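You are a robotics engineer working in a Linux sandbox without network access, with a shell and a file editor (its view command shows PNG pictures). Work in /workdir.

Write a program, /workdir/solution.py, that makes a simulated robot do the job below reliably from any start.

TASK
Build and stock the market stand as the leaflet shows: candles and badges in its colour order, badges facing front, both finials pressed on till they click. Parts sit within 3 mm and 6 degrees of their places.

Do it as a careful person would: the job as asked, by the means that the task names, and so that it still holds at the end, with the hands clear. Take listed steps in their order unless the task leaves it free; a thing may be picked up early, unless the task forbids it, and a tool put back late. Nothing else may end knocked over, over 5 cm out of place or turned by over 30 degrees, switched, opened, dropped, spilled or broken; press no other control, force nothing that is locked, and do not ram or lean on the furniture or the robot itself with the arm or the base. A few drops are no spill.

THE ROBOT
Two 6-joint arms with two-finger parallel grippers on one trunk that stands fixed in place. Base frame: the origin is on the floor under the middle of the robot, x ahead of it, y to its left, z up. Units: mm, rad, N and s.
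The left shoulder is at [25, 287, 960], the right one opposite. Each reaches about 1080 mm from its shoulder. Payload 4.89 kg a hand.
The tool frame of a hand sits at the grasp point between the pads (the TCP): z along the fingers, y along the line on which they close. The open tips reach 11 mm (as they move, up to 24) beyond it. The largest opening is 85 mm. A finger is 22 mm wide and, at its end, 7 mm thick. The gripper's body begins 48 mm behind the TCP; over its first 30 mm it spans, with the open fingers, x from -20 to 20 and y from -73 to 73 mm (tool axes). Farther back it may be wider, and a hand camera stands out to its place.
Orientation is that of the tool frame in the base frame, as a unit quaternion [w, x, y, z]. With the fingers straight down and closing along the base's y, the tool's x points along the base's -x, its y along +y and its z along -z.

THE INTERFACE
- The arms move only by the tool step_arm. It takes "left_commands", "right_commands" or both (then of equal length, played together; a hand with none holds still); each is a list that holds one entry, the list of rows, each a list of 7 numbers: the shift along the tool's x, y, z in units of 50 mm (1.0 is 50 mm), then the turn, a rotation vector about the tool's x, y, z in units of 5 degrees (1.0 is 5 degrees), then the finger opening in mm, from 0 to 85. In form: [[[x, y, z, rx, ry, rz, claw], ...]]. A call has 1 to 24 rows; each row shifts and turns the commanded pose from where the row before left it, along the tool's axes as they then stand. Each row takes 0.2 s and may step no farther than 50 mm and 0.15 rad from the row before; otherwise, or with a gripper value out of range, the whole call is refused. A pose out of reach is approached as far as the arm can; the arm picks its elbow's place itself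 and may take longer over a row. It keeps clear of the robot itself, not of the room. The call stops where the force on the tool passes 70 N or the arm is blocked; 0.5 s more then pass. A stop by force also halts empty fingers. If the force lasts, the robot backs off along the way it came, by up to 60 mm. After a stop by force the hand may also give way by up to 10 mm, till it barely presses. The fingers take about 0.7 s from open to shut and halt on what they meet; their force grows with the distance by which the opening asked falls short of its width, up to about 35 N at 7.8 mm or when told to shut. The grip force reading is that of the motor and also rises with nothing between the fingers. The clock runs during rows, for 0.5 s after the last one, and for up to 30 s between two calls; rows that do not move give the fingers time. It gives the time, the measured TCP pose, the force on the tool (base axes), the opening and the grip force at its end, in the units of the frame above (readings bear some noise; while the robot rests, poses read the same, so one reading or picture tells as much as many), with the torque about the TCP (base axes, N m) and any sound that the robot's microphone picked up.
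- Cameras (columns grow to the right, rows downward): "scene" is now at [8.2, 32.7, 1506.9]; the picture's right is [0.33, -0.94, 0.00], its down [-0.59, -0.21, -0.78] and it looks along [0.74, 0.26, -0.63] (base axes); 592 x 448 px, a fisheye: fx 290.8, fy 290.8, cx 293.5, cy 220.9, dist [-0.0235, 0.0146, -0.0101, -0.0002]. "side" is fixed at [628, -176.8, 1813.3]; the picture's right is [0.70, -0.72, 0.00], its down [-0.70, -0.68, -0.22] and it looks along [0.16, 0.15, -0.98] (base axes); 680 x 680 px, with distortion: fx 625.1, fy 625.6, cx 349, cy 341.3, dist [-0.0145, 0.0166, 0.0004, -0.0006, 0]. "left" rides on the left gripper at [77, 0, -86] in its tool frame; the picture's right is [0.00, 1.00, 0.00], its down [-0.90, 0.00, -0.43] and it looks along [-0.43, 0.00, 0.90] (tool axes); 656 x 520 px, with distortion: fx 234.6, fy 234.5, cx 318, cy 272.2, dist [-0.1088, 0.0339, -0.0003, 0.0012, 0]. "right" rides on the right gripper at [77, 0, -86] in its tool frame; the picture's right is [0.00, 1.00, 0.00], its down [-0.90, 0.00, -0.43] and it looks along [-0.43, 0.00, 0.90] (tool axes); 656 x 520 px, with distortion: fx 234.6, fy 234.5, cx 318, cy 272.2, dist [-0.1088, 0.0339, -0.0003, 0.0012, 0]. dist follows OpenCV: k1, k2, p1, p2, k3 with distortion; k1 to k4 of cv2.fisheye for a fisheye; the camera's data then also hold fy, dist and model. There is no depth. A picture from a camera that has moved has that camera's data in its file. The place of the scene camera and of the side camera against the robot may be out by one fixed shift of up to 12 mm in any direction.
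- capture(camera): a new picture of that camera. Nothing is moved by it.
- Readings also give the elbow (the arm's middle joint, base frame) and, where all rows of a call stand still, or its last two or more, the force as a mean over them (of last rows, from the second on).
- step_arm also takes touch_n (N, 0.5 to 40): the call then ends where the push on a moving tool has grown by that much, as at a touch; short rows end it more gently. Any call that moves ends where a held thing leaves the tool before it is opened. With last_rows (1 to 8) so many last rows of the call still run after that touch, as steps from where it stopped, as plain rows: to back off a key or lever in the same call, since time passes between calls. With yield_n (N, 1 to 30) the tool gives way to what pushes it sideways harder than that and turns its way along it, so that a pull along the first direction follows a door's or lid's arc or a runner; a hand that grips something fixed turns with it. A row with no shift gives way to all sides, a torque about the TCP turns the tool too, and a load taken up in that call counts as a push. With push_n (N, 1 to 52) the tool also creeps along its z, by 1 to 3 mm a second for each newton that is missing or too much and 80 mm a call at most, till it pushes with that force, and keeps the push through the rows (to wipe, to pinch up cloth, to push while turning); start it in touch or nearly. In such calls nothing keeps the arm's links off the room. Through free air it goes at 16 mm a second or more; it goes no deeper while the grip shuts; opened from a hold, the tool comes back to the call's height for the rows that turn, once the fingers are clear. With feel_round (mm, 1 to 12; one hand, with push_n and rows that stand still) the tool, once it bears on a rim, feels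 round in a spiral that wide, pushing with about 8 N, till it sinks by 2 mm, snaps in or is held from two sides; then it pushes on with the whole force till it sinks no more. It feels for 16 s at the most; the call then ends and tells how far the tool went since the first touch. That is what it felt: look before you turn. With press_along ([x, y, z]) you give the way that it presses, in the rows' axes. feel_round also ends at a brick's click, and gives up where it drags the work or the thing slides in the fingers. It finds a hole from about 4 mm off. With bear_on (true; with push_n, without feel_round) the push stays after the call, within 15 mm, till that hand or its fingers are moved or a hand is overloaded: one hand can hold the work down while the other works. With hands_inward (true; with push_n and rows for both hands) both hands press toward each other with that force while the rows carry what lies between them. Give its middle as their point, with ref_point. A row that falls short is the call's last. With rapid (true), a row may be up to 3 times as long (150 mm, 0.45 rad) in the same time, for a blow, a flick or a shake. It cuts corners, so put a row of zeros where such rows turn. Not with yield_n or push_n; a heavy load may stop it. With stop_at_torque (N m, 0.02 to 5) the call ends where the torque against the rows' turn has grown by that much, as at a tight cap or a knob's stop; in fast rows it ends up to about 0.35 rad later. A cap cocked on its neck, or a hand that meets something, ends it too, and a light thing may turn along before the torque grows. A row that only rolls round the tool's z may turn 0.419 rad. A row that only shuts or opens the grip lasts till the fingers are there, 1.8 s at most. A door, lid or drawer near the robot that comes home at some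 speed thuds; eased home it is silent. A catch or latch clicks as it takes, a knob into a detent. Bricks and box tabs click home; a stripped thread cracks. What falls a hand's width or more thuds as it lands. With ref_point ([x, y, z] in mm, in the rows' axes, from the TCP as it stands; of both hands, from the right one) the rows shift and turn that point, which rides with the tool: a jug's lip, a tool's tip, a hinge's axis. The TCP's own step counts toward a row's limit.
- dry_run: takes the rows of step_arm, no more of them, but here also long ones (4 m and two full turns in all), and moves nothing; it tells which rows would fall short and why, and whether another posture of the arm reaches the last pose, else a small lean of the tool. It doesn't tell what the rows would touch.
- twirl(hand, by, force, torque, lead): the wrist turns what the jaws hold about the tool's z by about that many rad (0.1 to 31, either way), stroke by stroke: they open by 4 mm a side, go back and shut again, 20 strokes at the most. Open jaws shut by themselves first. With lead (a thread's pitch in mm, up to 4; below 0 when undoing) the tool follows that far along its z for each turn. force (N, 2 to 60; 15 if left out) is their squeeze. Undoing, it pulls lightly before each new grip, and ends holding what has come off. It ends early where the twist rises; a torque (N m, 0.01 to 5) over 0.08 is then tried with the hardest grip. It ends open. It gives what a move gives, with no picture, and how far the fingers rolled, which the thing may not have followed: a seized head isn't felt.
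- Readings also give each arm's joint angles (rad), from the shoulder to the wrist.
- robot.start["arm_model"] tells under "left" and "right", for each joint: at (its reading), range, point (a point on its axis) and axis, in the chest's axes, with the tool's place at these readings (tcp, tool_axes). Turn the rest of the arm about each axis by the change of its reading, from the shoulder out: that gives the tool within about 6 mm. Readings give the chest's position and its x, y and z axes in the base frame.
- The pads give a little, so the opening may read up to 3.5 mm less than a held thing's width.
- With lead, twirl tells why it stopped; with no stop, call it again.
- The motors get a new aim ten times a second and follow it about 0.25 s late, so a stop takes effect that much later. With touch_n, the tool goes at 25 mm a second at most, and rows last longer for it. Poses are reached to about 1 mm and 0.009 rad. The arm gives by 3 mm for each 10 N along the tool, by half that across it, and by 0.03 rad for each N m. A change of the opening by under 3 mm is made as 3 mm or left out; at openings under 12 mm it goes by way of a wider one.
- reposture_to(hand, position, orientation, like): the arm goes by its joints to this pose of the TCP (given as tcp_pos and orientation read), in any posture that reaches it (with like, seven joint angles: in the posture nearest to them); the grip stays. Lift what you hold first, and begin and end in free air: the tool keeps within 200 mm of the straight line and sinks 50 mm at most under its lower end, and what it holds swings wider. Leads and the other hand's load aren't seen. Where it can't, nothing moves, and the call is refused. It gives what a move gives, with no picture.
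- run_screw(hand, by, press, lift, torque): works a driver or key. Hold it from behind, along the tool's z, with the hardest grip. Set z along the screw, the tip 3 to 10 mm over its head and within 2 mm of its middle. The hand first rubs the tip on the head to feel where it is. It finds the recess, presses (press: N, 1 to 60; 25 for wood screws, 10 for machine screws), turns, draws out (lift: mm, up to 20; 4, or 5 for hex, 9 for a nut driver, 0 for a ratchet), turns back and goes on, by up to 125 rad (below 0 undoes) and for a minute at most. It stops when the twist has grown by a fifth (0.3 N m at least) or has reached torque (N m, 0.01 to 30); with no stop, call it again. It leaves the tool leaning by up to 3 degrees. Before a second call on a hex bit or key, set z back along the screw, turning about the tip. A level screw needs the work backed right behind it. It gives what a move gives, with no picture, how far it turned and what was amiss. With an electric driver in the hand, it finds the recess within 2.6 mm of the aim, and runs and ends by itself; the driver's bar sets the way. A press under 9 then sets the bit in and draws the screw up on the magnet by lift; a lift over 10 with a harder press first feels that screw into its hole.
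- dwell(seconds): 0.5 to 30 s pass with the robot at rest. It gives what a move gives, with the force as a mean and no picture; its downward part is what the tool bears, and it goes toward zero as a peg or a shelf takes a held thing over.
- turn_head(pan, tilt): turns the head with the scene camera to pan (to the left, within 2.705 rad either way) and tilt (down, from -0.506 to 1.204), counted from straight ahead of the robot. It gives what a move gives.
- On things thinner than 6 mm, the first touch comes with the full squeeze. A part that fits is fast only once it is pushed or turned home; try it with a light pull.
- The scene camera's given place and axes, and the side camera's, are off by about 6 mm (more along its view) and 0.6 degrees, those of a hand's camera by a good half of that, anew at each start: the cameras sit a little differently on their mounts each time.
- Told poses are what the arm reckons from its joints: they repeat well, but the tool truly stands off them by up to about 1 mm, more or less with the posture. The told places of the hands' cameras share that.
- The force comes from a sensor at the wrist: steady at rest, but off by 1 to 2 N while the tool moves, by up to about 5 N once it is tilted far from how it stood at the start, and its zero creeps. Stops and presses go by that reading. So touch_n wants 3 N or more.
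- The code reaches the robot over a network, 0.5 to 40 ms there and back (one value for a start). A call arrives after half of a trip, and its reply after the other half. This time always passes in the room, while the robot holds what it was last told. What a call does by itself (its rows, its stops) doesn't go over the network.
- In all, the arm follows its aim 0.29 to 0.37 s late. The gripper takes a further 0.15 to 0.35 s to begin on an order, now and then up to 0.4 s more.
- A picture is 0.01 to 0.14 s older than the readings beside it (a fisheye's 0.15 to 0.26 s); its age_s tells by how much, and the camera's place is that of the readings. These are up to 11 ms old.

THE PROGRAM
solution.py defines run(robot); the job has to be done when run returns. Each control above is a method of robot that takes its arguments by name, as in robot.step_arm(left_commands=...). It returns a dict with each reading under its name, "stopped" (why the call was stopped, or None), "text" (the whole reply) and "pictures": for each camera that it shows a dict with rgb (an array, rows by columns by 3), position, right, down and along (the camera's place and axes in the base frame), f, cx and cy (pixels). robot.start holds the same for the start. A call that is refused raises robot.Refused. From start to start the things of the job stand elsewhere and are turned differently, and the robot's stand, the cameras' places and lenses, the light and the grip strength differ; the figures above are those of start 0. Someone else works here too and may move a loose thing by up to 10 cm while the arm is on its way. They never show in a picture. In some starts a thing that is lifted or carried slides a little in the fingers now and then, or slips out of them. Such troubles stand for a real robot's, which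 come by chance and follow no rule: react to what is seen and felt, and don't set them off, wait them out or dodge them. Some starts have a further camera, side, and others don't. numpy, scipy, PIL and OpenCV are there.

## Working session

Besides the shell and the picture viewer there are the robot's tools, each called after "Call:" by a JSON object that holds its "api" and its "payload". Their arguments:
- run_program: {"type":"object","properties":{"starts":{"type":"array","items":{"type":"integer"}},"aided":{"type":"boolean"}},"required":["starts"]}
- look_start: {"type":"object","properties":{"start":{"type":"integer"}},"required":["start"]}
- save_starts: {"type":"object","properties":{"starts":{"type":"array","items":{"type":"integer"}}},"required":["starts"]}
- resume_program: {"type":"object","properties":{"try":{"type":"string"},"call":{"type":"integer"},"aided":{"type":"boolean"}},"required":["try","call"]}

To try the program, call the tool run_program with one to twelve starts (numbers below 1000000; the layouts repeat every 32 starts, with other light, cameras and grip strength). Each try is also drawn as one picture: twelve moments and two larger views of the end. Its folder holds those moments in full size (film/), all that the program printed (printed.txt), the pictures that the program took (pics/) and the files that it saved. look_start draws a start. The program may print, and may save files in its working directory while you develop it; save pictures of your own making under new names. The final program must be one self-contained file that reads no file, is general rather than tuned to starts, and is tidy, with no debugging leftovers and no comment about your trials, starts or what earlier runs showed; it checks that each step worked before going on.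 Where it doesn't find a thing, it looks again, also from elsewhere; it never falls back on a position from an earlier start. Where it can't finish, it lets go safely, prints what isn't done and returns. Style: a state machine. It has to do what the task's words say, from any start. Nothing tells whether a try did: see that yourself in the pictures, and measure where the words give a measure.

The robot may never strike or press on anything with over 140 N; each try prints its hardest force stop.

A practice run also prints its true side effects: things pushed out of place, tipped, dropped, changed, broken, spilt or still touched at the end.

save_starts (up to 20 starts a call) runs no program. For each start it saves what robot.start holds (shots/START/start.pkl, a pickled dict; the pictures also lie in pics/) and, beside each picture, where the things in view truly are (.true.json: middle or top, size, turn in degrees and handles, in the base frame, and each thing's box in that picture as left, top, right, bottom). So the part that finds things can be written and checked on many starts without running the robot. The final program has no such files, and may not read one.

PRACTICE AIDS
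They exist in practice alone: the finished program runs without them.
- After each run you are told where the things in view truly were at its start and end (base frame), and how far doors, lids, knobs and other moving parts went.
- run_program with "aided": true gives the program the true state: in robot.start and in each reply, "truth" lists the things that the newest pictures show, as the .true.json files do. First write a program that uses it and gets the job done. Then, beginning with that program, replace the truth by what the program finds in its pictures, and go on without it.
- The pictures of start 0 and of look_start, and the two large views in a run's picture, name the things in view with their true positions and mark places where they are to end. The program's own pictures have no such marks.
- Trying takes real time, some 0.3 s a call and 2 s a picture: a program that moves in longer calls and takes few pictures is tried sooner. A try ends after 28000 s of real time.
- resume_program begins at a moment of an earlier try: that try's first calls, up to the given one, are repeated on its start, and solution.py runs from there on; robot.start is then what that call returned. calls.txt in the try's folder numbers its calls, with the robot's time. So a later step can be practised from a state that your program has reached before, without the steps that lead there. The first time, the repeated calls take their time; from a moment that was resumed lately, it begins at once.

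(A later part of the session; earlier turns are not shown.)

```bash
cd /workdir && sed -n 300,492p src/g_job.py
```

```text
        log("slide to", self.goal[:3, 3], round(yaw_of(self.goal)), self.plan.hand.name, round(self.plan.cost, 1))  #dev
        return self.approach

    def slide(self):
        """Draw the base to its goal. Where it has twisted and pried the fingers apart, turn them square with it."""
        hand, base = self.hand, self.base
        grip, width = inverse(base.pose) @ hand.tool, hand.opening
        hand.follow([T @ grip for T in slide_path(base.pose, self.goal)[1:]], touch_n=25)
        log("slid", hand.stopped, hand.force, hand.opening, twist_between(self.goal @ grip, hand.tool)[:3])  #dev
        for _ in range(3):
            if hand.opening > width + 0.8:
                twist = np.copysign(TWIST_PER_MM * (hand.opening - width), hand.torque[2])
                hand.go(hand.tool @ turn(hand.tool[2, :3], twist))
                log("untwist", twist, hand.opening, hand.torque)  #dev
        drawn = hand.tool @ inverse(grip)
        base.pose = shift(*drawn[:2, 3], TABLE_Z) @ turn(EZ, yaw_of(drawn))
        self.slides += 1
        self.withdraw()
        self.find_again(base)
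        return self.make_room

    # ----- states: taking a part -----

    def stopovers(self, part):
        """Steps that put a part into one of the tray's free places for its kind, either way round."""
        free = [T for other, T in self.tray_places.items() if other.kind == part.kind and other.parent is not self.tray]
        yaws = (0, 180) if part.kind in ("side", "badge") else (0,)
        return [Step(part.kind, part.colour, self.tray, place @ turn(EZ, yaw)) for place in free for yaw in yaws]

    def best_plan(self, parts, steps):
        """The cheapest plan that brings one of the parts to the seat of one of the steps, with that step."""
        plans = [(plan_move(part, part.world(), step.seat(), self.hands, self.things), step)
                 for part in parts for step in steps]
        return min((one for one in plans if one[0]), key=lambda one: one[0].cost, default=(None, self.step))

    def choose(self):
        """Plan the next step. A fallen part may have to go by way of the tray, or be laid down afresh."""
        self.step = step = next((step for step in self.steps if not step.part), None)
        self.plan = self.goal = None
        if not step:
            return self.square_up
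        if self.mishaps > MAX_MISHAPS:
            return self.give_up
        self.plan, _ = self.best_plan(self.parts_for(step), [step])
        part = min(self.parts_for(step), key=lambda part: bool(part.parent))
        if not self.plan:
            stopovers = [other for other in self.stopovers(part)
                         if plan_move(part, other.seat(), step.seat(), self.hands, self.things)]
            self.plan, self.step = self.best_plan([part], stopovers)
        if not self.plan:
            goals = [step.seat()] + [other.seat() for other in stopovers]
            self.plan, self.goal = plan_turn_over(part, goals, self.hands, self.things, self.room_at)
        if not self.plan:
            self.lost = None if part.parent else part
            return self.nudge
        log("==", str(self.step), self.plan.hand.name, tool_angles(self.plan.grip.pose).round(), round(self.plan.cost, 1), self.step.root.kind if self.goal is None else self.goal[:3, 3])  #dev
        return self.approach

    def nudge(self):
        """Push a part that no grip can take clear of what hems it in, or nearer to the robot."""
        found = self.lost and plan_nudge(self.lost, self.hands, self.things, self.area, self.mishaps)
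        if found:
            hand, first, last, rolls = found
            self.use(hand)
            hand.claw = 0.0
            self.travel(hand, hand.within_reach(shift(z=30) @ first))
            if hand.go(shift(z=5) @ first, 5.0, touch_n=4):
                hand.go(shift(z=-6 * rolls) @ first, 1.5, touch_n=4)
            if rolls:
                hand.rise(-1.2)
            log("nudge", hand.name, tool_angles(first).round(), tool_angles(last).round(), (last - first)[:3, 3], rolls, (hand.tool - first)[:3, 3], hand.force)  #dev
            hand.go(shift(z=hand.tool[2, 3] - first[2, 3]) @ last, 4.0, touch_n=6)
            swept = (hand.tool - first)[:3, 3] * (1, 1, 0)
            self.lost.pose = pose(swept / 2 if rolls else swept) @ self.lost.pose
            hand.glide(-3 * unit(swept))
            hand.rise(30, 10)
        raise Trouble("no grip reaches both the part and its place")

    def grip_pose(self, short=0.0):
        """The tool's pose for the grip, or that far short of it. A part in a seat is taken as the seat has it."""
        part = self.plan.part
        T = (part.world() if part.home is None else part.parent.world() @ part.home) @ self.plan.pick_turn
        return pose(way_out(T @ self.plan.grip.pose, self.plan.slant) * short) @ T @ self.plan.grip.pose

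    def approach(self):
        hand, over = self.plan.hand, self.grip_pose(self.plan.clear)
        self.use(hand)
        hand.claw = self.plan.grip.opening
        self.travel(hand, hand.within_reach(at_height(over, max(LOOK_HEIGHT, over[2, 3]))))
        self.spot()
        return self.descend

    def descend(self):
        hand, guard = self.hand, {"touch_n": 6} if lean_of(self.plan.part.world()) > 6 else {}
        if not (hand.go(self.grip_pose(self.plan.clear), 25, **guard) and hand.go(self.grip_pose(6), touch_n=6)):
            raise Trouble("the fingers met something")
        self.spot()
        hand.free_force = hand.force
        hand.go(self.grip_pose(3), touch_n=4)
        hand.glide((self.grip_pose() - hand.tool)[:3, 3], 2.0, touch_n=4)
        if self.plan.grip.grounded and not hand.bears():
            hand.rise(-4, 1.0, touch_n=3.5)
        log("at grip", twist_between(self.grip_pose(), hand.tool)[:3], hand.stopped, hand.force, quiet=not hand.stopped)  #dev
        return self.grasp

    def grasp(self):
        hand, plan = self.hand, self.plan
        held, before = inverse(hand.tool) @ plan.part.world() @ plan.pick_turn, hand.force
        if plan.grip.grounded:          # fingers that miss a flat part must not shut against the ground
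            hand.grip(plan.grip.width - 3)
        if not plan.grip.grounded or hand.opening > plan.grip.width - 1.5:
            hand.grip(0.0)
        log("grasp", hand.opening, hand.force - before, twist_between(inverse(plan.grip.pose), held)[:3])  #dev
        if hand.claw or not -4 < hand.opening - plan.grip.width < 2:
            raise Trouble("the fingers did not close on the part")
        if plan.part is self.base:
            return self.slide
        hand.take(plan.part, plan.grip.squared(held))
        return self.lift

    def lift(self):
        hand, plan = self.hand, self.plan
        if not self.draw_out(FIRST_LIFT):
            hand.let_go()
            raise Trouble("the part does not come free")
        away = way_out(hand.tool, plan.slant) * plan.clear
        if np.hypot(*away[:2]) > 5:
            hand.glide(away, 5.0, touch_n=6)
        if self.goal is not None:
            return self.set_down
        # A part held by the pads' corners creeps out of them till it is upright, so there is no time to show it.
        return self.bring if plan.grip.grounded or plan.grip in HANDLING[plan.part.kind].grips else self.show

    def show(self):
        """Hold the part up before the other hand's camera, which sees from the side how it lies in the fingers."""
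        hand, other, part = self.hand, self.other_hand(self.hand), self.plan.part
        self.travel(hand, tool_pose((560, 20 * hand.sign, 1060)))
        views = [hand.look()]
        other.claw = 20.0
        self.travel(other, tool_pose((575, 140 * other.sign, 1055), 0, 0, -35 * other.sign))
        views.append(other.look())
        self.park(other)
        before = part.pose  #dev
        hand.take(part, part.pose)
        track_load(views, part, self.things)
        part.home, part.play = part.pose, np.minimum(part.play, 0.4)
        log("show", tw(before, part.pose), [edge_count([view], [part], self.things) for view in views], views[1].wobble[:3])  #dev
        return self.replan

    # ----- states: seating it -----

    def seated_tool(self, height):
        """The tool's pose with the held part this high over its seat."""
        return shift(z=height) @ self.step.seat() @ self.plan.seat_turn @ inverse(self.plan.part.pose)

    def seat_axes(self):
        return self.step.seat() @ self.plan.seat_turn

    def offset(self):
        """The held part's position from its seat, in the axes that it will have there."""
        return (inverse(self.seat_axes()) @ self.plan.part.world())[:3, 3]

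    def bring(self):
        """Carry the part over all that stands on the base, and see that the base is still there."""
        hand, step = self.hand, self.step
        low = step.depth + SAG
        high = top_of([thing for thing in self.things if step.root in thing.lineage()]) + SAG - step.seat()[2, 3]
        for height in (high, low) if high > low + 12 else (low,):
            self.travel(hand, hand.within_reach(self.seated_tool(height)))
            self.sight()
        self.misses = []
        return self.gauge

    def hover(self, aside, height):
        """Shift the held part to this place over its seat."""
        for _ in range(2):
            miss = (self.seat_axes() @ pose((*aside, height)) - self.plan.part.world())[:3, 3]
            if np.hypot(*miss[:2]) > 0.45 or abs(miss[2]) > 1.5:
                self.hand.glide(miss)

    def sink(self, force, floors, beyond=4.5):
        """Lower the held part till it bears with the force, or is held up when a little beyond one of the floors."""
        hand = self.hand
        for floor in floors:
            now = self.offset()[2]
            heights = np.arange(floor - beyond, now - 0.5, 1.5)
            heights = np.r_[heights[heights < floor + 6], heights[heights >= floor + 6][::2]][::-1]
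            if len(heights):
                hand.follow([shift(z=height - now) @ hand.tool for height in heights], touch_n=force)
                log("sink", force, self.offset(), "TOUCH" if hand.stopped else "", hand.force - hand.free_force, quiet=not hand.bears())  #dev
                if hand.bears():
                    break
        return self.offset()[2]
```

```bash
cd /workdir && cat src/a_geom.py src/b_shapes.py
```

```text
"""Build and stock the market stand as its leaflet shows.

The hand cameras find the base, the tray, the parts and the leaflet by fitting their shapes to edges in the pictures,
and read the colour order from the leaflet. The state machine, Job, then runs through these states:

    getting ready   survey, survey_rack, read_leaflet, make_room (slide)
    for each part   choose, approach, descend, grasp, lift (show), bring, gauge, insert, settle, release,
                    verify (press_down)
    after a mishap  recover, search, replan, set_down, nudge
    ending          square_up, inspect and finish, or give_up
"""

import copy
import itertools

import cv2
import numpy as np
from scipy.ndimage import distance_transform_edt, gaussian_filter1d
from scipy.spatial import cKDTree
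from scipy.spatial.transform import Rotation
from scipy.stats import qmc

# ---------------------------------------------------------------------------
# Geometry helpers (mm; poses are 4 x 4 matrices)
# ---------------------------------------------------------------------------

EX, EY, EZ = np.eye(3)


def unit(v):
    v = np.asarray(v, float)
    return v / np.maximum(np.linalg.norm(v, axis=-1, keepdims=True), 1e-9)


def pose(position=(0, 0, 0), axes=None):
    T = np.eye(4)
    T[:3, 3] = position
    if axes is not None:
        T[:3, :3] = axes
    return T


def shift(x=0.0, y=0.0, z=0.0):
    return pose((x, y, z))


def spin(vector):
    """Rotation matrix of a rotation vector in rad."""
    return cv2.Rodrigues(np.asarray(vector, float))[0]


def turn(axis, degrees):
    return pose(axes=spin(np.asarray(axis, float) * np.radians(degrees)))


def rotvec(R):
    return Rotation.from_matrix(R[:3, :3]).as_rotvec()


def inverse(T):
    return pose(-T[:3, :3].T @ T[:3, 3], T[:3, :3].T)


def carry(T, points):
    return np.asarray(points, float) @ T[:3, :3].T + T[:3, 3]


def nudged(T, twist):
    """T shifted and turned by a small twist given in its own axes."""
    return T @ pose(twist[:3], spin(twist[3:]))


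def twist_between(A, B):
    D = inverse(A) @ B
    return np.r_[D[:3, 3], rotvec(D)]


def distance(A, B):
    return float(np.linalg.norm(A[:3, 3] - B[:3, 3]))


def angle(A, B):
    return float(np.degrees(np.linalg.norm(rotvec(A[:3, :3].T @ B[:3, :3]))))


def yaw_of(T):
    return float(np.degrees(np.arctan2(T[1, 0], T[0, 0])))


def lean_of(T):
    return float(np.degrees(np.arccos(np.clip(T[2, 2], -1, 1))))


def at_height(T, z):
    return pose((T[0, 3], T[1, 3], z), T[:3, :3])


# ---------------------------------------------------------------------------
# Shapes
# ---------------------------------------------------------------------------

OUTLINE, BEND, RIM, PAINT = range(4)      # kinds of edge; a bend is too blunt to show except in outline
CORNERS = np.array(list(itertools.product((-1, 1), repeat=3)))


class Shape:
    """Edges for the camera to match, boxes that hide or block, and marks of colour."""

    def __init__(self, is_plain=lambda points: slice(None)):
        self.rows = []          # point, tangent, two faces' normals, ways and widths, kind
        self.boxes = []         # middle and half size of boxes that enclose it
        self.cores = []         # the same of boxes that it encloses
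        self.rounds = []        # radius and height at both ends of turned sections
        self.marks = []         # point, colour, and weight (below 0: not of that colour)
        self.body = None        # points spread through where it shows its own colour
        self.is_plain = is_plain

    def box(self, low, high, core=1.0):
        low, high = np.array(low, float), np.array(high, float)
        self.boxes.append(np.r_[(low + high) / 2, np.abs(high - low) / 2])
        self.cores.append(self.boxes[-1] * (1, 1, 1, core, core, 1))
        return self

    def sample(self, point, tangent, face_a, face_b, kind):
        self.rows.append(np.r_[point, tangent, face_a[0], face_a[1], face_a[2],
                               face_b[0], face_b[1], face_b[2], kind])

    def edge(self, a, b, face_a, face_b, kind=OUTLINE, step=4.0):
        """A straight edge; a face is its normal, its way from the edge and its width."""
        a, b = np.array(a, float), np.array(b, float)
        length = np.linalg.norm(b - a)
        margin = min(1.5, length * 0.3) / length
        for s in np.linspace(margin, 1 - margin, max(2, int(length / step))):
            self.sample(a + s * (b - a), unit(b - a), face_a, face_b, kind)
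        return self

    def prism(self, outline, low, high, axes=np.eye(3), kind=OUTLINE, step=4.0):
        """An anticlockwise outline drawn out along the third of the axes; a hole runs clockwise."""
        u, v, w = np.asarray(axes, float)
        corners = [x * u + y * v for x, y in outline]
        for before, a, b in zip(np.roll(corners, 1, 0), corners, np.roll(corners, -1, 0)):
            along, earlier = unit(b - a), unit(a - before)
            out, length = np.cross(along, w), np.linalg.norm(b - a)
            for level, up in ((high, w), (low, -w)):
                self.edge(a + level * w, b + level * w, (up, -out, 10), (out, -up, high - low), kind, step)
            if kind == OUTLINE and np.cross(earlier, along) @ w > 0:
                self.edge(a + low * w, a + high * w, (out, along, length),
                          (np.cross(earlier, w), -earlier, np.linalg.norm(a - before)), kind, min(step, 2.0))
        return self

    def block(self, length, width, height, step=4.0):
        x, y = length / 2, width / 2
        self.prism([(-x, -y), (x, -y), (x, y), (-x, y)], 0, height, step=step)
        return self.box((-x, -y, 0), (x, y, height))

    def slot(self, x, y, length, width, low, high):
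        a, b = length / 2, width / 2
        return self.prism([(x - a, y - b), (x - a, y + b), (x + a, y + b), (x + a, y - b)],
                          low, high, kind=RIM, step=3.0)

    def bore(self, x, y, radius, low, high):
        for out in compass(int(8 + 1.5 * radius)):
            for level, up in ((high, EZ), (low, -EZ)):
                self.sample(radius * out + (x, y, level), np.cross(EZ, out),
                            (up, out, 5), (-out, -up, high - low), RIM)
        return self

    def turned(self, radius, low, high, ends=(-1, 1)):
        self.rounds.append(((radius, low), (radius, high)))
        for out in compass(int(10 + 2 * radius)):
            for end in ends:
                self.sample(radius * out + (0, 0, high if end > 0 else low), np.cross(EZ, out),
                            (end * EZ, -out, 2 * radius), (out, -end * EZ, high - low), OUTLINE)
        return self.box((-radius, -radius, low), (radius, radius, high), core=0.68)

    def lathe(self, profile):
        """A turned surface, from the radii and heights of its profile; its first and last stretch only lead to it."""
        self.rounds += zip(profile[1:-2], profile[2:-1])
        for out in compass(30):
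            points, along = [radius * out + z * EZ for radius, z in profile], np.cross(EZ, out)
            for corner, *ends in zip(points[1:], points, points[2:]):
                faces = [(sign * np.cross(along, unit(end - corner)), unit(end - corner), np.linalg.norm(end - corner))
                         for sign, end in zip((-1, 1), ends)]
                self.sample(corner, along, *faces, BEND)
        return self

    def mark(self, xs, ys, z, colour, weight, T=np.eye(4)):
        """A grid of marks that share the weight."""
        points = [(x, y, z) for x in xs for y in ys]
        self.marks += [(carry(T, p), colour, weight / len(points)) for p in points]
        return self

    def mark_top(self, length, width, z, colour, ring=0.5):
        """Marks just inside a top face, and just outside it, where its colour ends."""
        x, y = length / 2, width / 2
        xs, ys = np.linspace(5 - x, x - 5, 11), np.linspace(4 - y, y - 4, 2 + int(width / 45))
        self.mark(xs, ys, z, colour, 1.0)
        return self.mark(xs, (-y - 8, y + 8), z, colour, -ring).mark((-x - 8, x + 8), ys, z, colour, -ring / 2)

    def done(self):
        self.rows, self.boxes, self.cores = np.array(self.rows), np.array(self.boxes), np.array(self.cores)
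        self.corners = (self.boxes[:, None, :3] + CORNERS * self.boxes[:, None, 3:]).reshape(-1, 3)
        self.middle = (self.corners.min(0) + self.corners.max(0)) / 2
        volumes, spots = self.cores[:, 3:].prod(1) + 1e-9, qmc.Halton(4, scramble=False).random(200)
        cores = self.cores[np.searchsorted(np.cumsum(volumes) / volumes.sum(), spots[:, 0])]
        body = cores[:, :3] + (1.8 * spots[:, 1:] - 0.9) * cores[:, 3:]
        self.body = body[self.is_plain(body)][:96]
        return self

    def edges_from(self, eye):
        """The edge samples, with the flanks of turned sections as seen from eye."""
        flanks = Shape()
        reach, towards = np.hypot(*eye[:2]), np.arctan2(eye[1], eye[0])
        front = np.array([np.cos(towards), np.sin(towards), 0])
        for (r0, z0), (r1, z1) in self.rounds:
            grazing = (r0 + (r1 - r0) * (eye[2] - z0) / (z1 - z0)) / max(reach, 1e-6)
            for sign in (-1, 1) if abs(grazing) < 0.85 else ():
                out = spin(sign * np.arccos(grazing) * EZ) @ front
                sight = unit(eye - r0 * out - z0 * EZ)
                flanks.edge(r0 * out + z0 * EZ, r1 * out + z1 * EZ,
                            (sight, -out, r0 + r1), (-sight, -out, r0 + r1), step=2.5)
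        return np.vstack([self.rows, *flanks.rows])


def compass(count):
    return [np.array([np.cos(a), np.sin(a), 0]) for a in np.linspace(0, 2 * np.pi, count, endpoint=False)]


def finger_reach(opening):
    """How far the finger tips stand beyond the TCP."""
    return float(np.sqrt(57.5 ** 2 - (opening / 2 - 5.7) ** 2) - 33.0)


def finger_boxes(opening):
    """Middle and half size, in the tool's axes, of boxes that enclose the fingers."""
    inner, tip = opening / 2, finger_reach(opening)
    shape = Shape()
    for side in (-1, 1):
        shape.box((-11, side * inner, tip - 38), (11, side * (inner + 7.5), tip))
        shape.box((-13.5, side * (inner + 5), tip - 42), (13.5, side * (inner + 14), tip - 5))
        shape.box((-20, side * inner * 0.6, -52), (20, side * (inner + 28), tip - 37))
        shape.box((-14, side * inner, -52), (14, side * min(inner + 44, 73), tip - 52))
    return np.array(shape.boxes)


PALM = np.array(Shape().box((-20, -73, -80), (20, 73, -48)).boxes)
HAND_BODY = np.array(Shape().box((-20, -73, -80), (20, 73, -48)).box((-42, -48, -290), (42, 48, -78))
                     .box((20, -32, -130), (102, 32, -70)).boxes)


# ---------------------------------------------------------------------------
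# The kit. A part's origin is the middle of its foot; the fingers close along its y.
# ---------------------------------------------------------------------------

TABLE_Z = 740.0
TABLE = (shift(z=TABLE_Z), np.array([[1000, 0, -50, 480, 900, 50]], float))
RACK_Z = 756.0
TRAY_TOP = 16.0
ROW = np.array([-1.5, -0.5, 0.5, 1.5])
SHEET = turn(EX, 60.0)          # the leaflet's face from the middle of its foot: x right, y up the page


def base_shape():
    shape = Shape().block(300, 140, 20).mark_top(300, 140, 20, "wood")
    for x in (-1, 1):
        shape.slot(125 * x, 0, 9.9, 101, 8, 20)
        shape.edge((110 * x, -62, 20.3), (110 * x, -69, 20.3), (EZ, -x * EX, 7), (EZ, x * EX, 10), PAINT, 2)
    shape.edge((-110, -62, 20.3), (110, -62, 20.3), (EZ, -EY, 7), (EZ, EY, 10), PAINT)
    shape.mark((-125, 125), np.linspace(-40, 40, 5), 20, "dark", 0.5)
    return shape.mark(np.linspace(-100, 100, 9), (-65,), 20, "red", 0.4)


def side_shape():
    outline = [(-50, 0), (50, 0), (50, 12), (60, 12), (60, 84), (43, 84), (43, 100), (17, 100), (17, 84),
               (0, 84), (0, 48), (-17, 48), (-17, 64), (-43, 64), (-43, 48), (-60, 48), (-60, 12), (-50, 12)]
    shape = Shape().prism(outline, -4.5, 4.5, (EX, EZ, -EY), step=3)
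    for x0, x1, z0, z1 in ((-50, 50, 0, 12), (-60, 60, 12, 48), (0, 60, 48, 84),
                           (-43, -17, 48, 64), (17, 43, 84, 100)):
        shape.box((x0, -4.5, z0), (x1, 4.5, z1))
    return shape


def shelf_shape(colour):
    shape = Shape().block(280, 54, 12).mark_top(280, 54, 12, colour)
    for x in (-1, 1):
        shape.slot(125 * x, 0, 10, 27, 0, 12)
        if colour == "teal":
            shape.bore(100 * x, 0, 3.85, 0, 12)
    for i in ROW:
        if colour == "teal":
            shape.slot(44 * i, 0, 37, 2.8, 3, 12)
        else:
            shape.bore(54 * i, 0, 11.7, 0, 12)
    return shape


def sign_shape():
    shape = Shape().block(224, 16, 36).bore(-100, 0, 4.35, 0, 36).bore(100, 0, 4.35, 0, 36)
    return shape.mark_top(224, 16, 36, "white", ring=0.7).mark((-100, 100), (0,), 36, "dark", 0.2)


def badge_shape():
    """A coloured card with a white button on its front."""
    shape = Shape(lambda points: np.hypot(points[:, 0], points[:, 2] - 28.5) > 15.5)
    return shape.block(36, 2, 56, step=3).box((-9, -5, 19.5), (9, -1, 37.5))


def candle_shape():
    shape = Shape().turned(11, 0, 78.5, (-1,)).lathe([(11, 0), (11, 78.5), (2, 85), (0, 85)])
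    return shape.box((-6, -6, 78.5), (6, 6, 85), core=0.2)


def finial_shape():
    shape = Shape().lathe([(0, 0), (7.5, 0), (10, 3), (10, 13), (4, 19.5), (0, 19.5)]).bore(0, 0, 2.9, 0, 10)
    shape.box((-10, -10, 3), (10, 10, 13), core=0.68).box((-7, -7, 0), (7, 7, 19.5), core=0.3)
    return shape.mark((-4, 4), (-4, 4), 12, "red", 1.0).mark((-16, 16), (-16, 16), 8, "red", -1.0)


def tray_shape():
    shape = Shape().block(240, 290, TRAY_TOP, step=6).mark_top(240, 290, TRAY_TOP, "wood")
    for i in ROW:
        shape.slot(58 * i, -120, 37, 2.8, 4, TRAY_TOP).bore(58 * i, -55, 11.7, 4, TRAY_TOP)
    for side_x, post_x in ((35, -90), (90, -30)):
        shape.slot(side_x, 70, 9.9, 101, 4, TRAY_TOP).bore(post_x, 115, 4.2, 5, TRAY_TOP)
    return shape.mark((35, 90), (30, 70, 110), 50, "brown", 0.4)


def leaflet_shape():
    shape = Shape().prism([(-215, 0), (215, 0), (215, 300), (-215, 300)], -2, 0, SHEET[:3, :3].T, step=8)
    for up, rise in [(up, 10) for up in range(0, 120, 10)] + [(up, 30) for up in range(120, 300, 30)]:
        low, high = carry(SHEET, (-215, up, 0)), carry(SHEET, (215, up + rise, 0))
        shape.box(low, (215, 200, high[2]), core=0.0)
    across = np.linspace(45, 150, 6)
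    shape.mark(across, (24, 38), 0, "reddish", 1.0, SHEET).mark(across, (52, 70), 0, "greenish", 0.7, SHEET)
    shape.mark((-195, -175, -35, -15, 10, 195), (20, 60), 0, "white", 0.5, SHEET)
    return shape.mark((-125, -105, -85), (32, 52), 0, "white", -0.3, SHEET)


SHAPES = {name: shape.done() for name, shape in {
    "base": base_shape(),
    "tray": tray_shape(),
    "leaflet": leaflet_shape(),
    "side": side_shape(),
    "candle shelf": shelf_shape("pink"),
    "badge shelf": shelf_shape("teal"),
    "sign": sign_shape(),
    "badge": badge_shape(),
    "candle": candle_shape(),
    "post": Shape().turned(3.5, 0, 11, (-1,)).turned(7, 11, 81).turned(4, 81, 118, (1,)).turned(2.6, 118, 127, (1,)),
    "finial": finial_shape(),
}.items()}


# How far a pose may be off: mm along and degrees about the thing's own axes.
SETTLED = (2.5, 2.5, 0, 0, 0, 1.2)
ON_TABLE = (8, 8, 0, 0, 0, 4)
LEANING = (8, 8, 0.3, 0.3, 0.05, 4)
ON_RACK = (8, 8, 6, 1, 6, 3)
UPRIGHT = (3, 3, 0.2, 0.05, 0.05, 0.05)
LOOSE = (2, 2, 1.5, 1, 1.5, 1)
ANYHOW = (3, 3, 3, 4, 4, 4)
IN_SEAT = (0.4, 0.4, 0.3, 0.4, 0.3, 0.2)
WOBBLY = (0.4, 0.4, 0.4, 2.5, 0.7, 0.8)


class Thing:
    """Something in the room.

    Its pose counts from its parent, from the tool that holds it, or from the base frame. What sits
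    in a seat or in the fingers has a home there, from which it strays only by its play.
    """

    def __init__(self, kind, colour, T, play=SETTLED):
        self.kind, self.colour, self.shape = kind, colour, SHAPES[kind]
        self.lay(T, play)

    def __str__(self):
        return f"{self.colour} {self.kind}"

    def world(self, view=None):
        if self.holder:
            return (view.tool if view and view.hand is self.holder else self.holder.tool) @ self.pose
        return self.parent.world() @ self.pose if self.parent else self.pose

    def solid(self, view=None):
        return self.world(view), self.shape.boxes

    def middle(self):
        return carry(self.world(), self.shape.middle)

    def lineage(self):
        return [self] + (self.parent.lineage() if self.parent else [])

    def lay(self, T, play=ANYHOW):
        """Let it lie by itself at the pose T."""
        self.pose, self.play, self.pivot = T, play, self.shape.middle
        self.parent = self.holder = self.home = None

    def seat(self, T, parent):
        """Let it sit at the pose T, and go with the parent from now on."""
        self.lay(inverse(parent.world()) @ T, WOBBLY if self.kind == "badge" else IN_SEAT)
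        self.parent, self.home, self.pivot = parent, self.pose, np.zeros(3)
```

```bash
cd /workdir && cat src/c_fit.py
```

```text
# ---------------------------------------------------------------------------
# Pictures, and fitting shapes to their edges
# ---------------------------------------------------------------------------

EDGE_NOISE = 0.8                # pixels; generous, as neighbouring samples err together
MOUNT_SPREAD = (4.0, 0.45)      # mm and degrees by which a camera may sit off its told place
POSE_SPREAD = (0.5, 0.1)        # the same for the pose that a picture was taken from

TABLE_COLOUR = np.array([163.0, 168.0, 161.0])      # what the table top is balanced to
BURNT = 245                                         # a channel that reads more may be brighter than it reads

# Colour: hue range in degrees, saturation range, brightness range.
COLOURS = {
    "wood": ((20, 70), (0.09, 0.62), (90, 999)),
    "cream": ((-180, 180), (0.0, 0.45), (110, 999)),
    "white": ((-180, 180), (0.0, 0.135), (196, 999)),
    "grey": ((-180, 180), (0.0, 0.11), (50, 215)),
    "dark": ((-180, 180), (0.0, 1.0), (0, 150)),
    "reddish": ((-45, 12), (0.22, 1.0), (60, 999)),
    "greenish": ((90, 200), (0.14, 1.0), (30, 999)),
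    "brown": ((5, 34), (0.25, 0.9), (18, 190)),
    "amber": ((16, 40), (0.45, 1.0), (70, 999)),
    "vivid amber": ((14, 40), (0.37, 1.0), (120, 999)),
    "teal": ((162, 198), (0.33, 1.0), (35, 999)),
    "pink": ((-72, -10), (0.06, 0.7), (70, 999)),
    "red": ((-14, 11), (0.45, 1.0), (45, 999)),
    "orange": ((14, 40), (0.55, 1.0), (60, 999)),
    "yellow": ((40, 64), (0.5, 1.0), (70, 999)),
    "green": ((95, 156), (0.3, 1.0), (25, 999)),
    "blue": ((204, 240), (0.4, 1.0), (30, 999)),
    "purple": ((250, 296), (0.3, 1.0), (30, 999)),
}
LEAST_CHROMA = {"vivid amber": 91}      # saturation times brightness; wood has less, both lit and shaded


def hsv_of(rgb):
    hsv = cv2.cvtColor(np.asarray(rgb, np.float32).reshape(-1, 1, 3), cv2.COLOR_RGB2HSV)
    return [channel.reshape(rgb.shape[:-1]) for channel in hsv[:, 0].T]


def is_colour(rgb, name):
    hue, sat, val = hsv_of(rgb)
    (h0, h1), (s0, s1), (v0, v1) = COLOURS[name]
    return (((hue - h0) % 360 <= h1 - h0) & (sat >= s0) & (sat <= s1) & (val >= v0) & (val <= v1)
            & (sat * val >= LEAST_CHROMA.get(name, 0)))


def likeness(rgb, name):
    """From 0 to 1: how near colours are to the named one's hue, and how strong."""
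    hue, sat, _ = hsv_of(rgb)
    off = (hue - np.mean(COLOURS[name][0]) + 180) % 360 - 180
    return np.exp(-(off / 24) ** 2) * np.clip((sat - 0.05) / 0.3, 0, 1)


def colour_cast(colours):
    """A camera's colour cast, from colours in a wide view of the table: its top has the commonest of the pale tints."""
    tints = np.sqrt(3) * unit((colours + 1) / TABLE_COLOUR)
    crowds = cKDTree(tints).query_ball_point(tints, 0.02, return_length=True)
    return tints[np.argmax(crowds * np.exp(-(np.ptp(tints, axis=1) / 0.17) ** 2))]


def balanced(rgb, gain):
    """A picture times a gain. A burnt-out channel stays the brightest; burnt-out white passes for pale wood too."""
    burnt, rgb = np.clip((rgb - BURNT) / 8, 0, 1), rgb * gain
    rgb += burnt * (rgb.max(2, keepdims=True) - rgb)
    rgb[..., 2] -= burnt[..., 0] * burnt[..., 1] * np.maximum(rgb[..., 2] - 0.89 * rgb[..., 1], 0)
    return rgb


def level_grid(xs, ys, cell, z):
    x, y = np.meshgrid(np.arange(*xs, cell), np.arange(*ys, cell), indexing="ij")
    return np.stack([x, y, np.full_like(x, z)], -1)


def camera_pose(picture):
    u, _, vt = np.linalg.svd(np.array([picture["right"], picture["down"], picture["along"]], float).T)
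    return pose(picture["position"], u @ vt)


class View:
    """A hand camera's picture with the pose that it was taken from."""

    def __init__(self, hand, picture, opening):
        self.hand, self.opening = hand, opening
        self.rgb = np.asarray(picture["rgb"], np.float32)
        self.told_tool = camera_pose(picture) @ inverse(hand.told_mount)
        self.focal = np.array([picture["f"], picture.get("fy", picture["f"])], float)
        self.centre = np.array([picture["cx"], picture["cy"]], float)
        self.dist = np.r_[picture.get("dist", []), np.zeros(5)][:5]
        self.wobble = np.zeros(6)
        self.balance()

    def balance(self):
        """Even out exposure and colour cast by the grey of the table top."""
        hand, points = self.hand, level_grid((620, 1060), (-520, 560), 10.0, TABLE_Z).reshape(-1, 3)
        seen = self.colours(self.pixels(points[self.shows(points)]))
        seen = seen[seen.max(1) < BURNT]
        if hand.cast is None:
            hand.cast = colour_cast(seen)
        even = seen / hand.cast
        grey = seen[(even.min(1) > 0.78 * even.max(1)) & (even[:, 1] > even[:, 0] - 8)]
        if len(grey) > 300:
            hand.gain = (TABLE_COLOUR / np.median(grey, 0)).astype(np.float32)
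        self.rgb = balanced(self.rgb, hand.gain)

    @property
    def eye(self):
        return nudged(self.told_tool @ self.hand.mount, self.wobble)

    @property
    def tool(self):
        return self.eye @ inverse(self.hand.mount)

    def lens(self, local):
        """Pixels of points given in the camera's axes."""
        k1, k2, p1, p2, k3 = self.dist
        depth = np.maximum(local[..., 2], 1.0)
        x, y = local[..., 0] / depth, local[..., 1] / depth
        r2 = np.minimum(x * x + y * y, 3.5)
        radial = 1 + r2 * (k1 + r2 * (k2 + r2 * k3))
        bent = np.stack([x * radial + 2 * p1 * x * y + p2 * (r2 + 2 * x * x),
                         y * radial + p1 * (r2 + 2 * y * y) + 2 * p2 * x * y], -1)
        return np.clip(bent, -9, 9) * self.focal + self.centre

    def pixels(self, points):
        return self.lens(carry(inverse(self.eye), points))

    def inside(self, uv, margin=6):
        height, width = self.rgb.shape[:2]
        return ((uv[..., 0] > margin) & (uv[..., 0] < width - 1 - margin)
                & (uv[..., 1] > margin) & (uv[..., 1] < height - 1 - margin))

    def shows(self, points):
        """Which points are in the picture and not behind the gripper."""
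        gripper = np.vstack([finger_boxes(self.opening), PALM])
        shown = self.inside(self.pixels(points))
        shown[shown] = ~hidden(self.eye[:3, 3], points[shown], [(self.tool, gripper)], 1.0, 2.0)
        return shown

    def moved_to(self, tool):
        """A stand-in for the view that the camera would have with the tool there."""
        view = copy.copy(self)
        view.told_tool, view.wobble = tool, np.zeros(6)
        return view

    def coverage(self, thing):
        """How much of a thing is in sight, and how large."""
        points = carry(thing.world(), thing.shape.rows[::3, :3])
        return (self.shows(points) / np.linalg.norm(points - self.eye[:3, 3], axis=1) ** 0.5).sum()

    def colours(self, uv):
        flat = uv.reshape(-1, 2).astype(np.float32)
        padded = np.zeros((-(-max(len(flat), 1) // 512) * 512, 2), np.float32)
        padded[:len(flat)] = flat
        out = cv2.remap(self.rgb, padded.reshape(-1, 512, 2), None, cv2.INTER_LINEAR,
                        borderMode=cv2.BORDER_REPLICATE)
        return out.reshape(-1, 3)[:len(flat)].reshape(*uv.shape[:-1], 3)


def hidden(eye, points, solids, grow, slack):
    """Which points are hidden from eye by the solids, each a pose with its boxes."""
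    blocked = np.zeros(len(points), bool)
    for T, boxes in solids:
        back = inverse(T)
        start = carry(back, eye)
        ray = carry(back, points) - start
        length = np.linalg.norm(ray, axis=1)
        ray = np.where(np.abs(ray) < 1e-6, 1e-6, ray)[:, None]
        half = np.maximum(boxes[:, 3:] + grow, 0.05)
        a, b = (boxes[:, :3] - half - start) / ray, (boxes[:, :3] + half - start) / ray
        enter, leave = np.minimum(a, b).max(2), np.maximum(a, b).min(2)
        blocked |= ((enter < leave) & (leave > 0) & (enter < (1 - slack / length)[:, None])).any(1)
    return blocked


def screens(view, thing, others):
    """The solids that may hide a thing: the other things, and the other hand if that holds it."""
    hand = thing.holder
    return ([other.solid(view) for other in others if other is not thing]
            + (hand.solids(hand.tool, hand.opening) if hand and hand is not view.hand else []))


def visible_edges(view, thing, others):
    """A thing's edge samples that the view shows: rows, pixels, outward normals, creases and trust."""
    T, eye = thing.world(view), view.eye[:3, 3]
    local_eye = carry(inverse(T), eye)
    rows = thing.shape.edges_from(local_eye)
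    sight = unit(local_eye - rows[:, :3])
    shows_a, shows_b = (sight * rows[:, 6:9]).sum(1) > 0.03, (sight * rows[:, 13:16]).sum(1) > 0.03
    keep = np.choose(rows[:, 20].astype(int), [shows_a | shows_b, shows_a ^ shows_b, shows_a, shows_a])
    keep &= view.shows(carry(T, rows[:, :3]))
    rows, shows_a, shows_b = rows[keep], shows_a[keep], shows_b[keep]
    world = carry(T, rows[:, :3])
    uv = view.pixels(world)
    along = view.pixels(carry(T, rows[:, :3] + rows[:, 3:6])) - uv
    normal = unit(along[:, ::-1] * (1, -1))
    width_a, width_b = [((view.pixels(carry(T, rows[:, :3] + rows[:, i:i + 3] * rows[:, i + 3:i + 4])) - uv)
                         * normal).sum(1) for i in (9, 16)]
    normal *= -np.sign(np.where(shows_a, width_a, width_b))[:, None]
    narrow = (shows_a & (np.abs(width_a) < 2.2)) | (shows_b & (np.abs(width_b) < 2.2) & (rows[:, 20] == OUTLINE))
    narrow &= rows[:, 20] != BEND
    crease = shows_a & shows_b & (rows[:, 20] == OUTLINE)
    keep = (np.linalg.norm(along, axis=1) > 0.25) & ~(narrow & crease)
    keep &= ~hidden(eye, world, [(T, thing.shape.cores)], -0.4, 1.2)
    keep &= ~hidden(eye, world, screens(view, thing, others), 0.3, 3.0)
    trust = np.where(narrow, 0.4, 1.0) * np.where(crease, 0.6, 1.0)
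    return rows[keep], uv[keep], normal[keep], crease[keep], trust[keep]


class Match:
    """For each of a thing's edge samples in a view, the edges within reach pixels that could be it."""

    def __init__(self, view, thing, others, reach):
        self.view, self.thing = view, thing
        rows, uv, self.normal, self.crease, trust = visible_edges(view, thing, others)
        self.points, kind = rows[:, :3], rows[:, 20]
        if len(rows) == 0:
            return
        across = np.arange(-reach - 3, reach + 3.1, 0.5)
        tangent = self.normal[:, ::-1] * (1, -1)
        grid = (uv[:, None, None] + across[None, :, None, None] * self.normal[:, None, None]
                + np.array([-1.5, -0.5, 0.5, 1.5])[None, None, :, None] * tangent[:, None, None])
        profile = view.colours(grid).mean(2)
        slope = 2 * gaussian_filter1d(profile, 1.3, axis=1, order=1, mode="nearest")
        strength = np.linalg.norm(slope, axis=2)
        own = is_colour(profile, thing.colour)
        if (kind == PAINT).any():
            own = np.where((kind == PAINT)[:, None], is_colour(profile, "red"), own | is_colour(profile, "red"))
        here, before, after = strength[:, 6:-6], strength[:, 5:-7], strength[:, 7:-5]
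        good = (here > before) & (here >= after) & (here > 4.0)
        good &= (kind != RIM)[:, None] | (slope[:, 6:-6].sum(2) < 0)
        # Light thrown up from below tints a held part and a candle's flank, so their colour counts for less.
        tinted = thing.holder or (thing.kind == "candle" and not thing.parent)
        score = good * here * np.where(own[:, 3:-9] | own[:, 1:-11], 1.0, 0.25 if tinted else 0.0)
        score = np.where(score > 0.3 * score.max(1, keepdims=True), score, 0.0)
        offset = across[6:-6] + 0.25 * (before - after) / np.minimum(before + after - 2 * here, -1e-6)
        best = np.argsort(-score, 1)[:, :3]
        score = np.take_along_axis(score, best, 1)
        self.found = ((uv * self.normal).sum(1)[:, None]
                      + np.where(score > 0, np.take_along_axis(offset, best, 1), 1e3))
        self.trust = trust[:, None] * np.minimum(score / 15.0, 1.0)

    def errors(self):
        """Pixels from each sample to its nearest candidate, their weights, and the samples in the camera's axes."""
        local = carry(inverse(self.view.eye) @ self.thing.world(self.view), self.points)
        errors = self.found - (self.view.lens(local) * self.normal).sum(1)[:, None]
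        nearest = np.abs(errors).argmin(1)[:, None]
        return np.take_along_axis(errors, nearest, 1)[:, 0], np.take_along_axis(self.trust, nearest, 1)[:, 0], local


def matches_of(views, things, others, reach):
    found = [Match(view, thing, others, reach) for view in views for thing in things]
    return [match for match in found if len(match.points)]


def outline_errors(views, things, others):
    """Pixels from each of the things' outline samples in sight to an edge of the pictures."""
    return np.abs([error for m in matches_of(views, things, others, 2) for error in m.errors()[0][~m.crease]])


def agreement(views, things, others):
    errors = outline_errors(views, things, others)
    return (errors < 1.2).sum() / max(len(errors), 10)


def merit(views, things, others):
    return np.maximum(1 - (outline_errors(views, things, others) / 1.3) ** 2, -0.5).sum()


def presence(views, thing, others, unseen=0.0, shade=None):
    """The share of a thing's body that has its colour, or this shade, where the views show it other than edge-on."""
    coloured = in_sight = 0.0
    for view in views:
        points = carry(thing.world(view), thing.shape.body)
        uv = view.pixels(points)
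        if np.linalg.eigvalsh(np.cov(uv.T))[0] > 1.5:
            seen = view.shows(points) & ~hidden(view.eye[:3, 3], points, screens(view, thing, others), 0.0, 1.0)
            in_sight += seen.mean()
            coloured += (seen & is_colour(view.colours(uv), shade or thing.colour)).mean()
    return coloured / in_sight if in_sight > 0.1 else unseen


def is_missing(views, thing, others):
    return presence(views, thing, others, unseen=1.0) < 0.3


def fit(views, free, others, reaches=(6, 3, 2), calibrate=False):
    """Move things until their edges lie on those of the pictures.

    free maps each thing to the spread that its pose may have: mm along and degrees about its
    own axes. With calibrate the cameras' mounts move too.
    """
    hands = list(dict.fromkeys(view.hand for view in views)) if calibrate else []
    owners = {**free, **dict.fromkeys(views, POSE_SPREAD), **dict.fromkeys(hands, MOUNT_SPREAD)}
    column = {owner: slice(6 * i, 6 * i + 6) for i, owner in enumerate(owners)}
    spread = np.array([np.repeat(values, 6 // len(values)) for values in owners.values()], float)
    stiffness = 1 / np.maximum(np.c_[spread[:, :3], np.radians(spread[:, 3:])].ravel(), 1e-6) ** 2
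    start = {thing: (thing.pose if thing.home is None else thing.home) @ pose(thing.pivot) for thing in free}

    for reach in reaches:
        matches = matches_of(views, free, others, reach)
        for cutoff in np.geomspace(reach + 1.0, max(1.2, reach / 3), 4):
            drift = np.concatenate([twist_between(start[t], t.pose @ pose(t.pivot)) for t in free]
                                   + [v.wobble for v in views] + [twist_between(h.told_mount, h.mount) for h in hands])
            H, g = np.diag(stiffness), -stiffness * drift
            for match in matches:
                view = match.view
                error, weight, local = match.errors()
                weight = weight * np.maximum(1 - (error / cutoff) ** 2, 0) ** 2 / EDGE_NOISE ** 2
                uv = view.lens(local)
                slope = np.stack([((view.lens(local + 0.05 * e) - uv) * match.normal).sum(1) / 0.05
                                  for e in np.eye(3)], 1)
                blocks = {}
                for thing in match.thing.lineage():
                    if thing in free:
                        frame = inverse(view.eye) @ thing.world(view) @ pose(thing.pivot)
                        own = slope @ frame[:3, :3]
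                        blocks[thing] = np.c_[own, np.cross(carry(inverse(frame), local), own)]
                if match.thing.holder is not view.hand:
                    for owner in (view, view.hand) if calibrate else (view,):
                        blocks[owner] = -np.c_[slope, np.cross(local, slope)]
                J, used = np.hstack(list(blocks.values())), np.r_[tuple(column[owner] for owner in blocks)]
                H[np.ix_(used, used)] += J.T @ (J * weight[:, None])
                g[used] += J.T @ (weight * np.clip(error, -50, 50))
            step = np.linalg.solve(H, g)
            for thing in free:
                thing.pose = nudged(thing.pose @ pose(thing.pivot), step[column[thing]]) @ pose(-thing.pivot)
            for view in views:
                view.wobble = view.wobble + step[column[view]]
            for hand in hands:
                hand.mount = nudged(hand.mount, step[column[hand]])


def refit(views, lead, starts, spread, others, reaches):
    """Fit a thing, with what it carries, from other starting poses; it takes the best if that is clearly better."""
    group = [thing for thing in others if lead in thing.lineage()]
    free = {**{thing: thing.play for thing in group}, lead: spread}

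    def state():
        return [thing.pose for thing in group], [view.wobble for view in views], lead.home

    def restore(poses, wobbles, home):
        lead.home = home
        for thing, T in zip(group, poses):
            thing.pose = T
        for view, wobble in zip(views, wobbles):
            view.wobble = wobble

    first = best = state()
    most = merit(views, group, others)
    most += 4 + 0.1 * abs(most)
    for start in starts:
        restore(first[0], [np.zeros(6)] * len(views), None)
        lead.pose = start
        fit(views, free, others, reaches)
        lead.home = None if first[2] is None else lead.pose
        score = merit(views, group, others)
        if score > most:
            best, most = state(), score
    restore(*best)
    return best is not first
```

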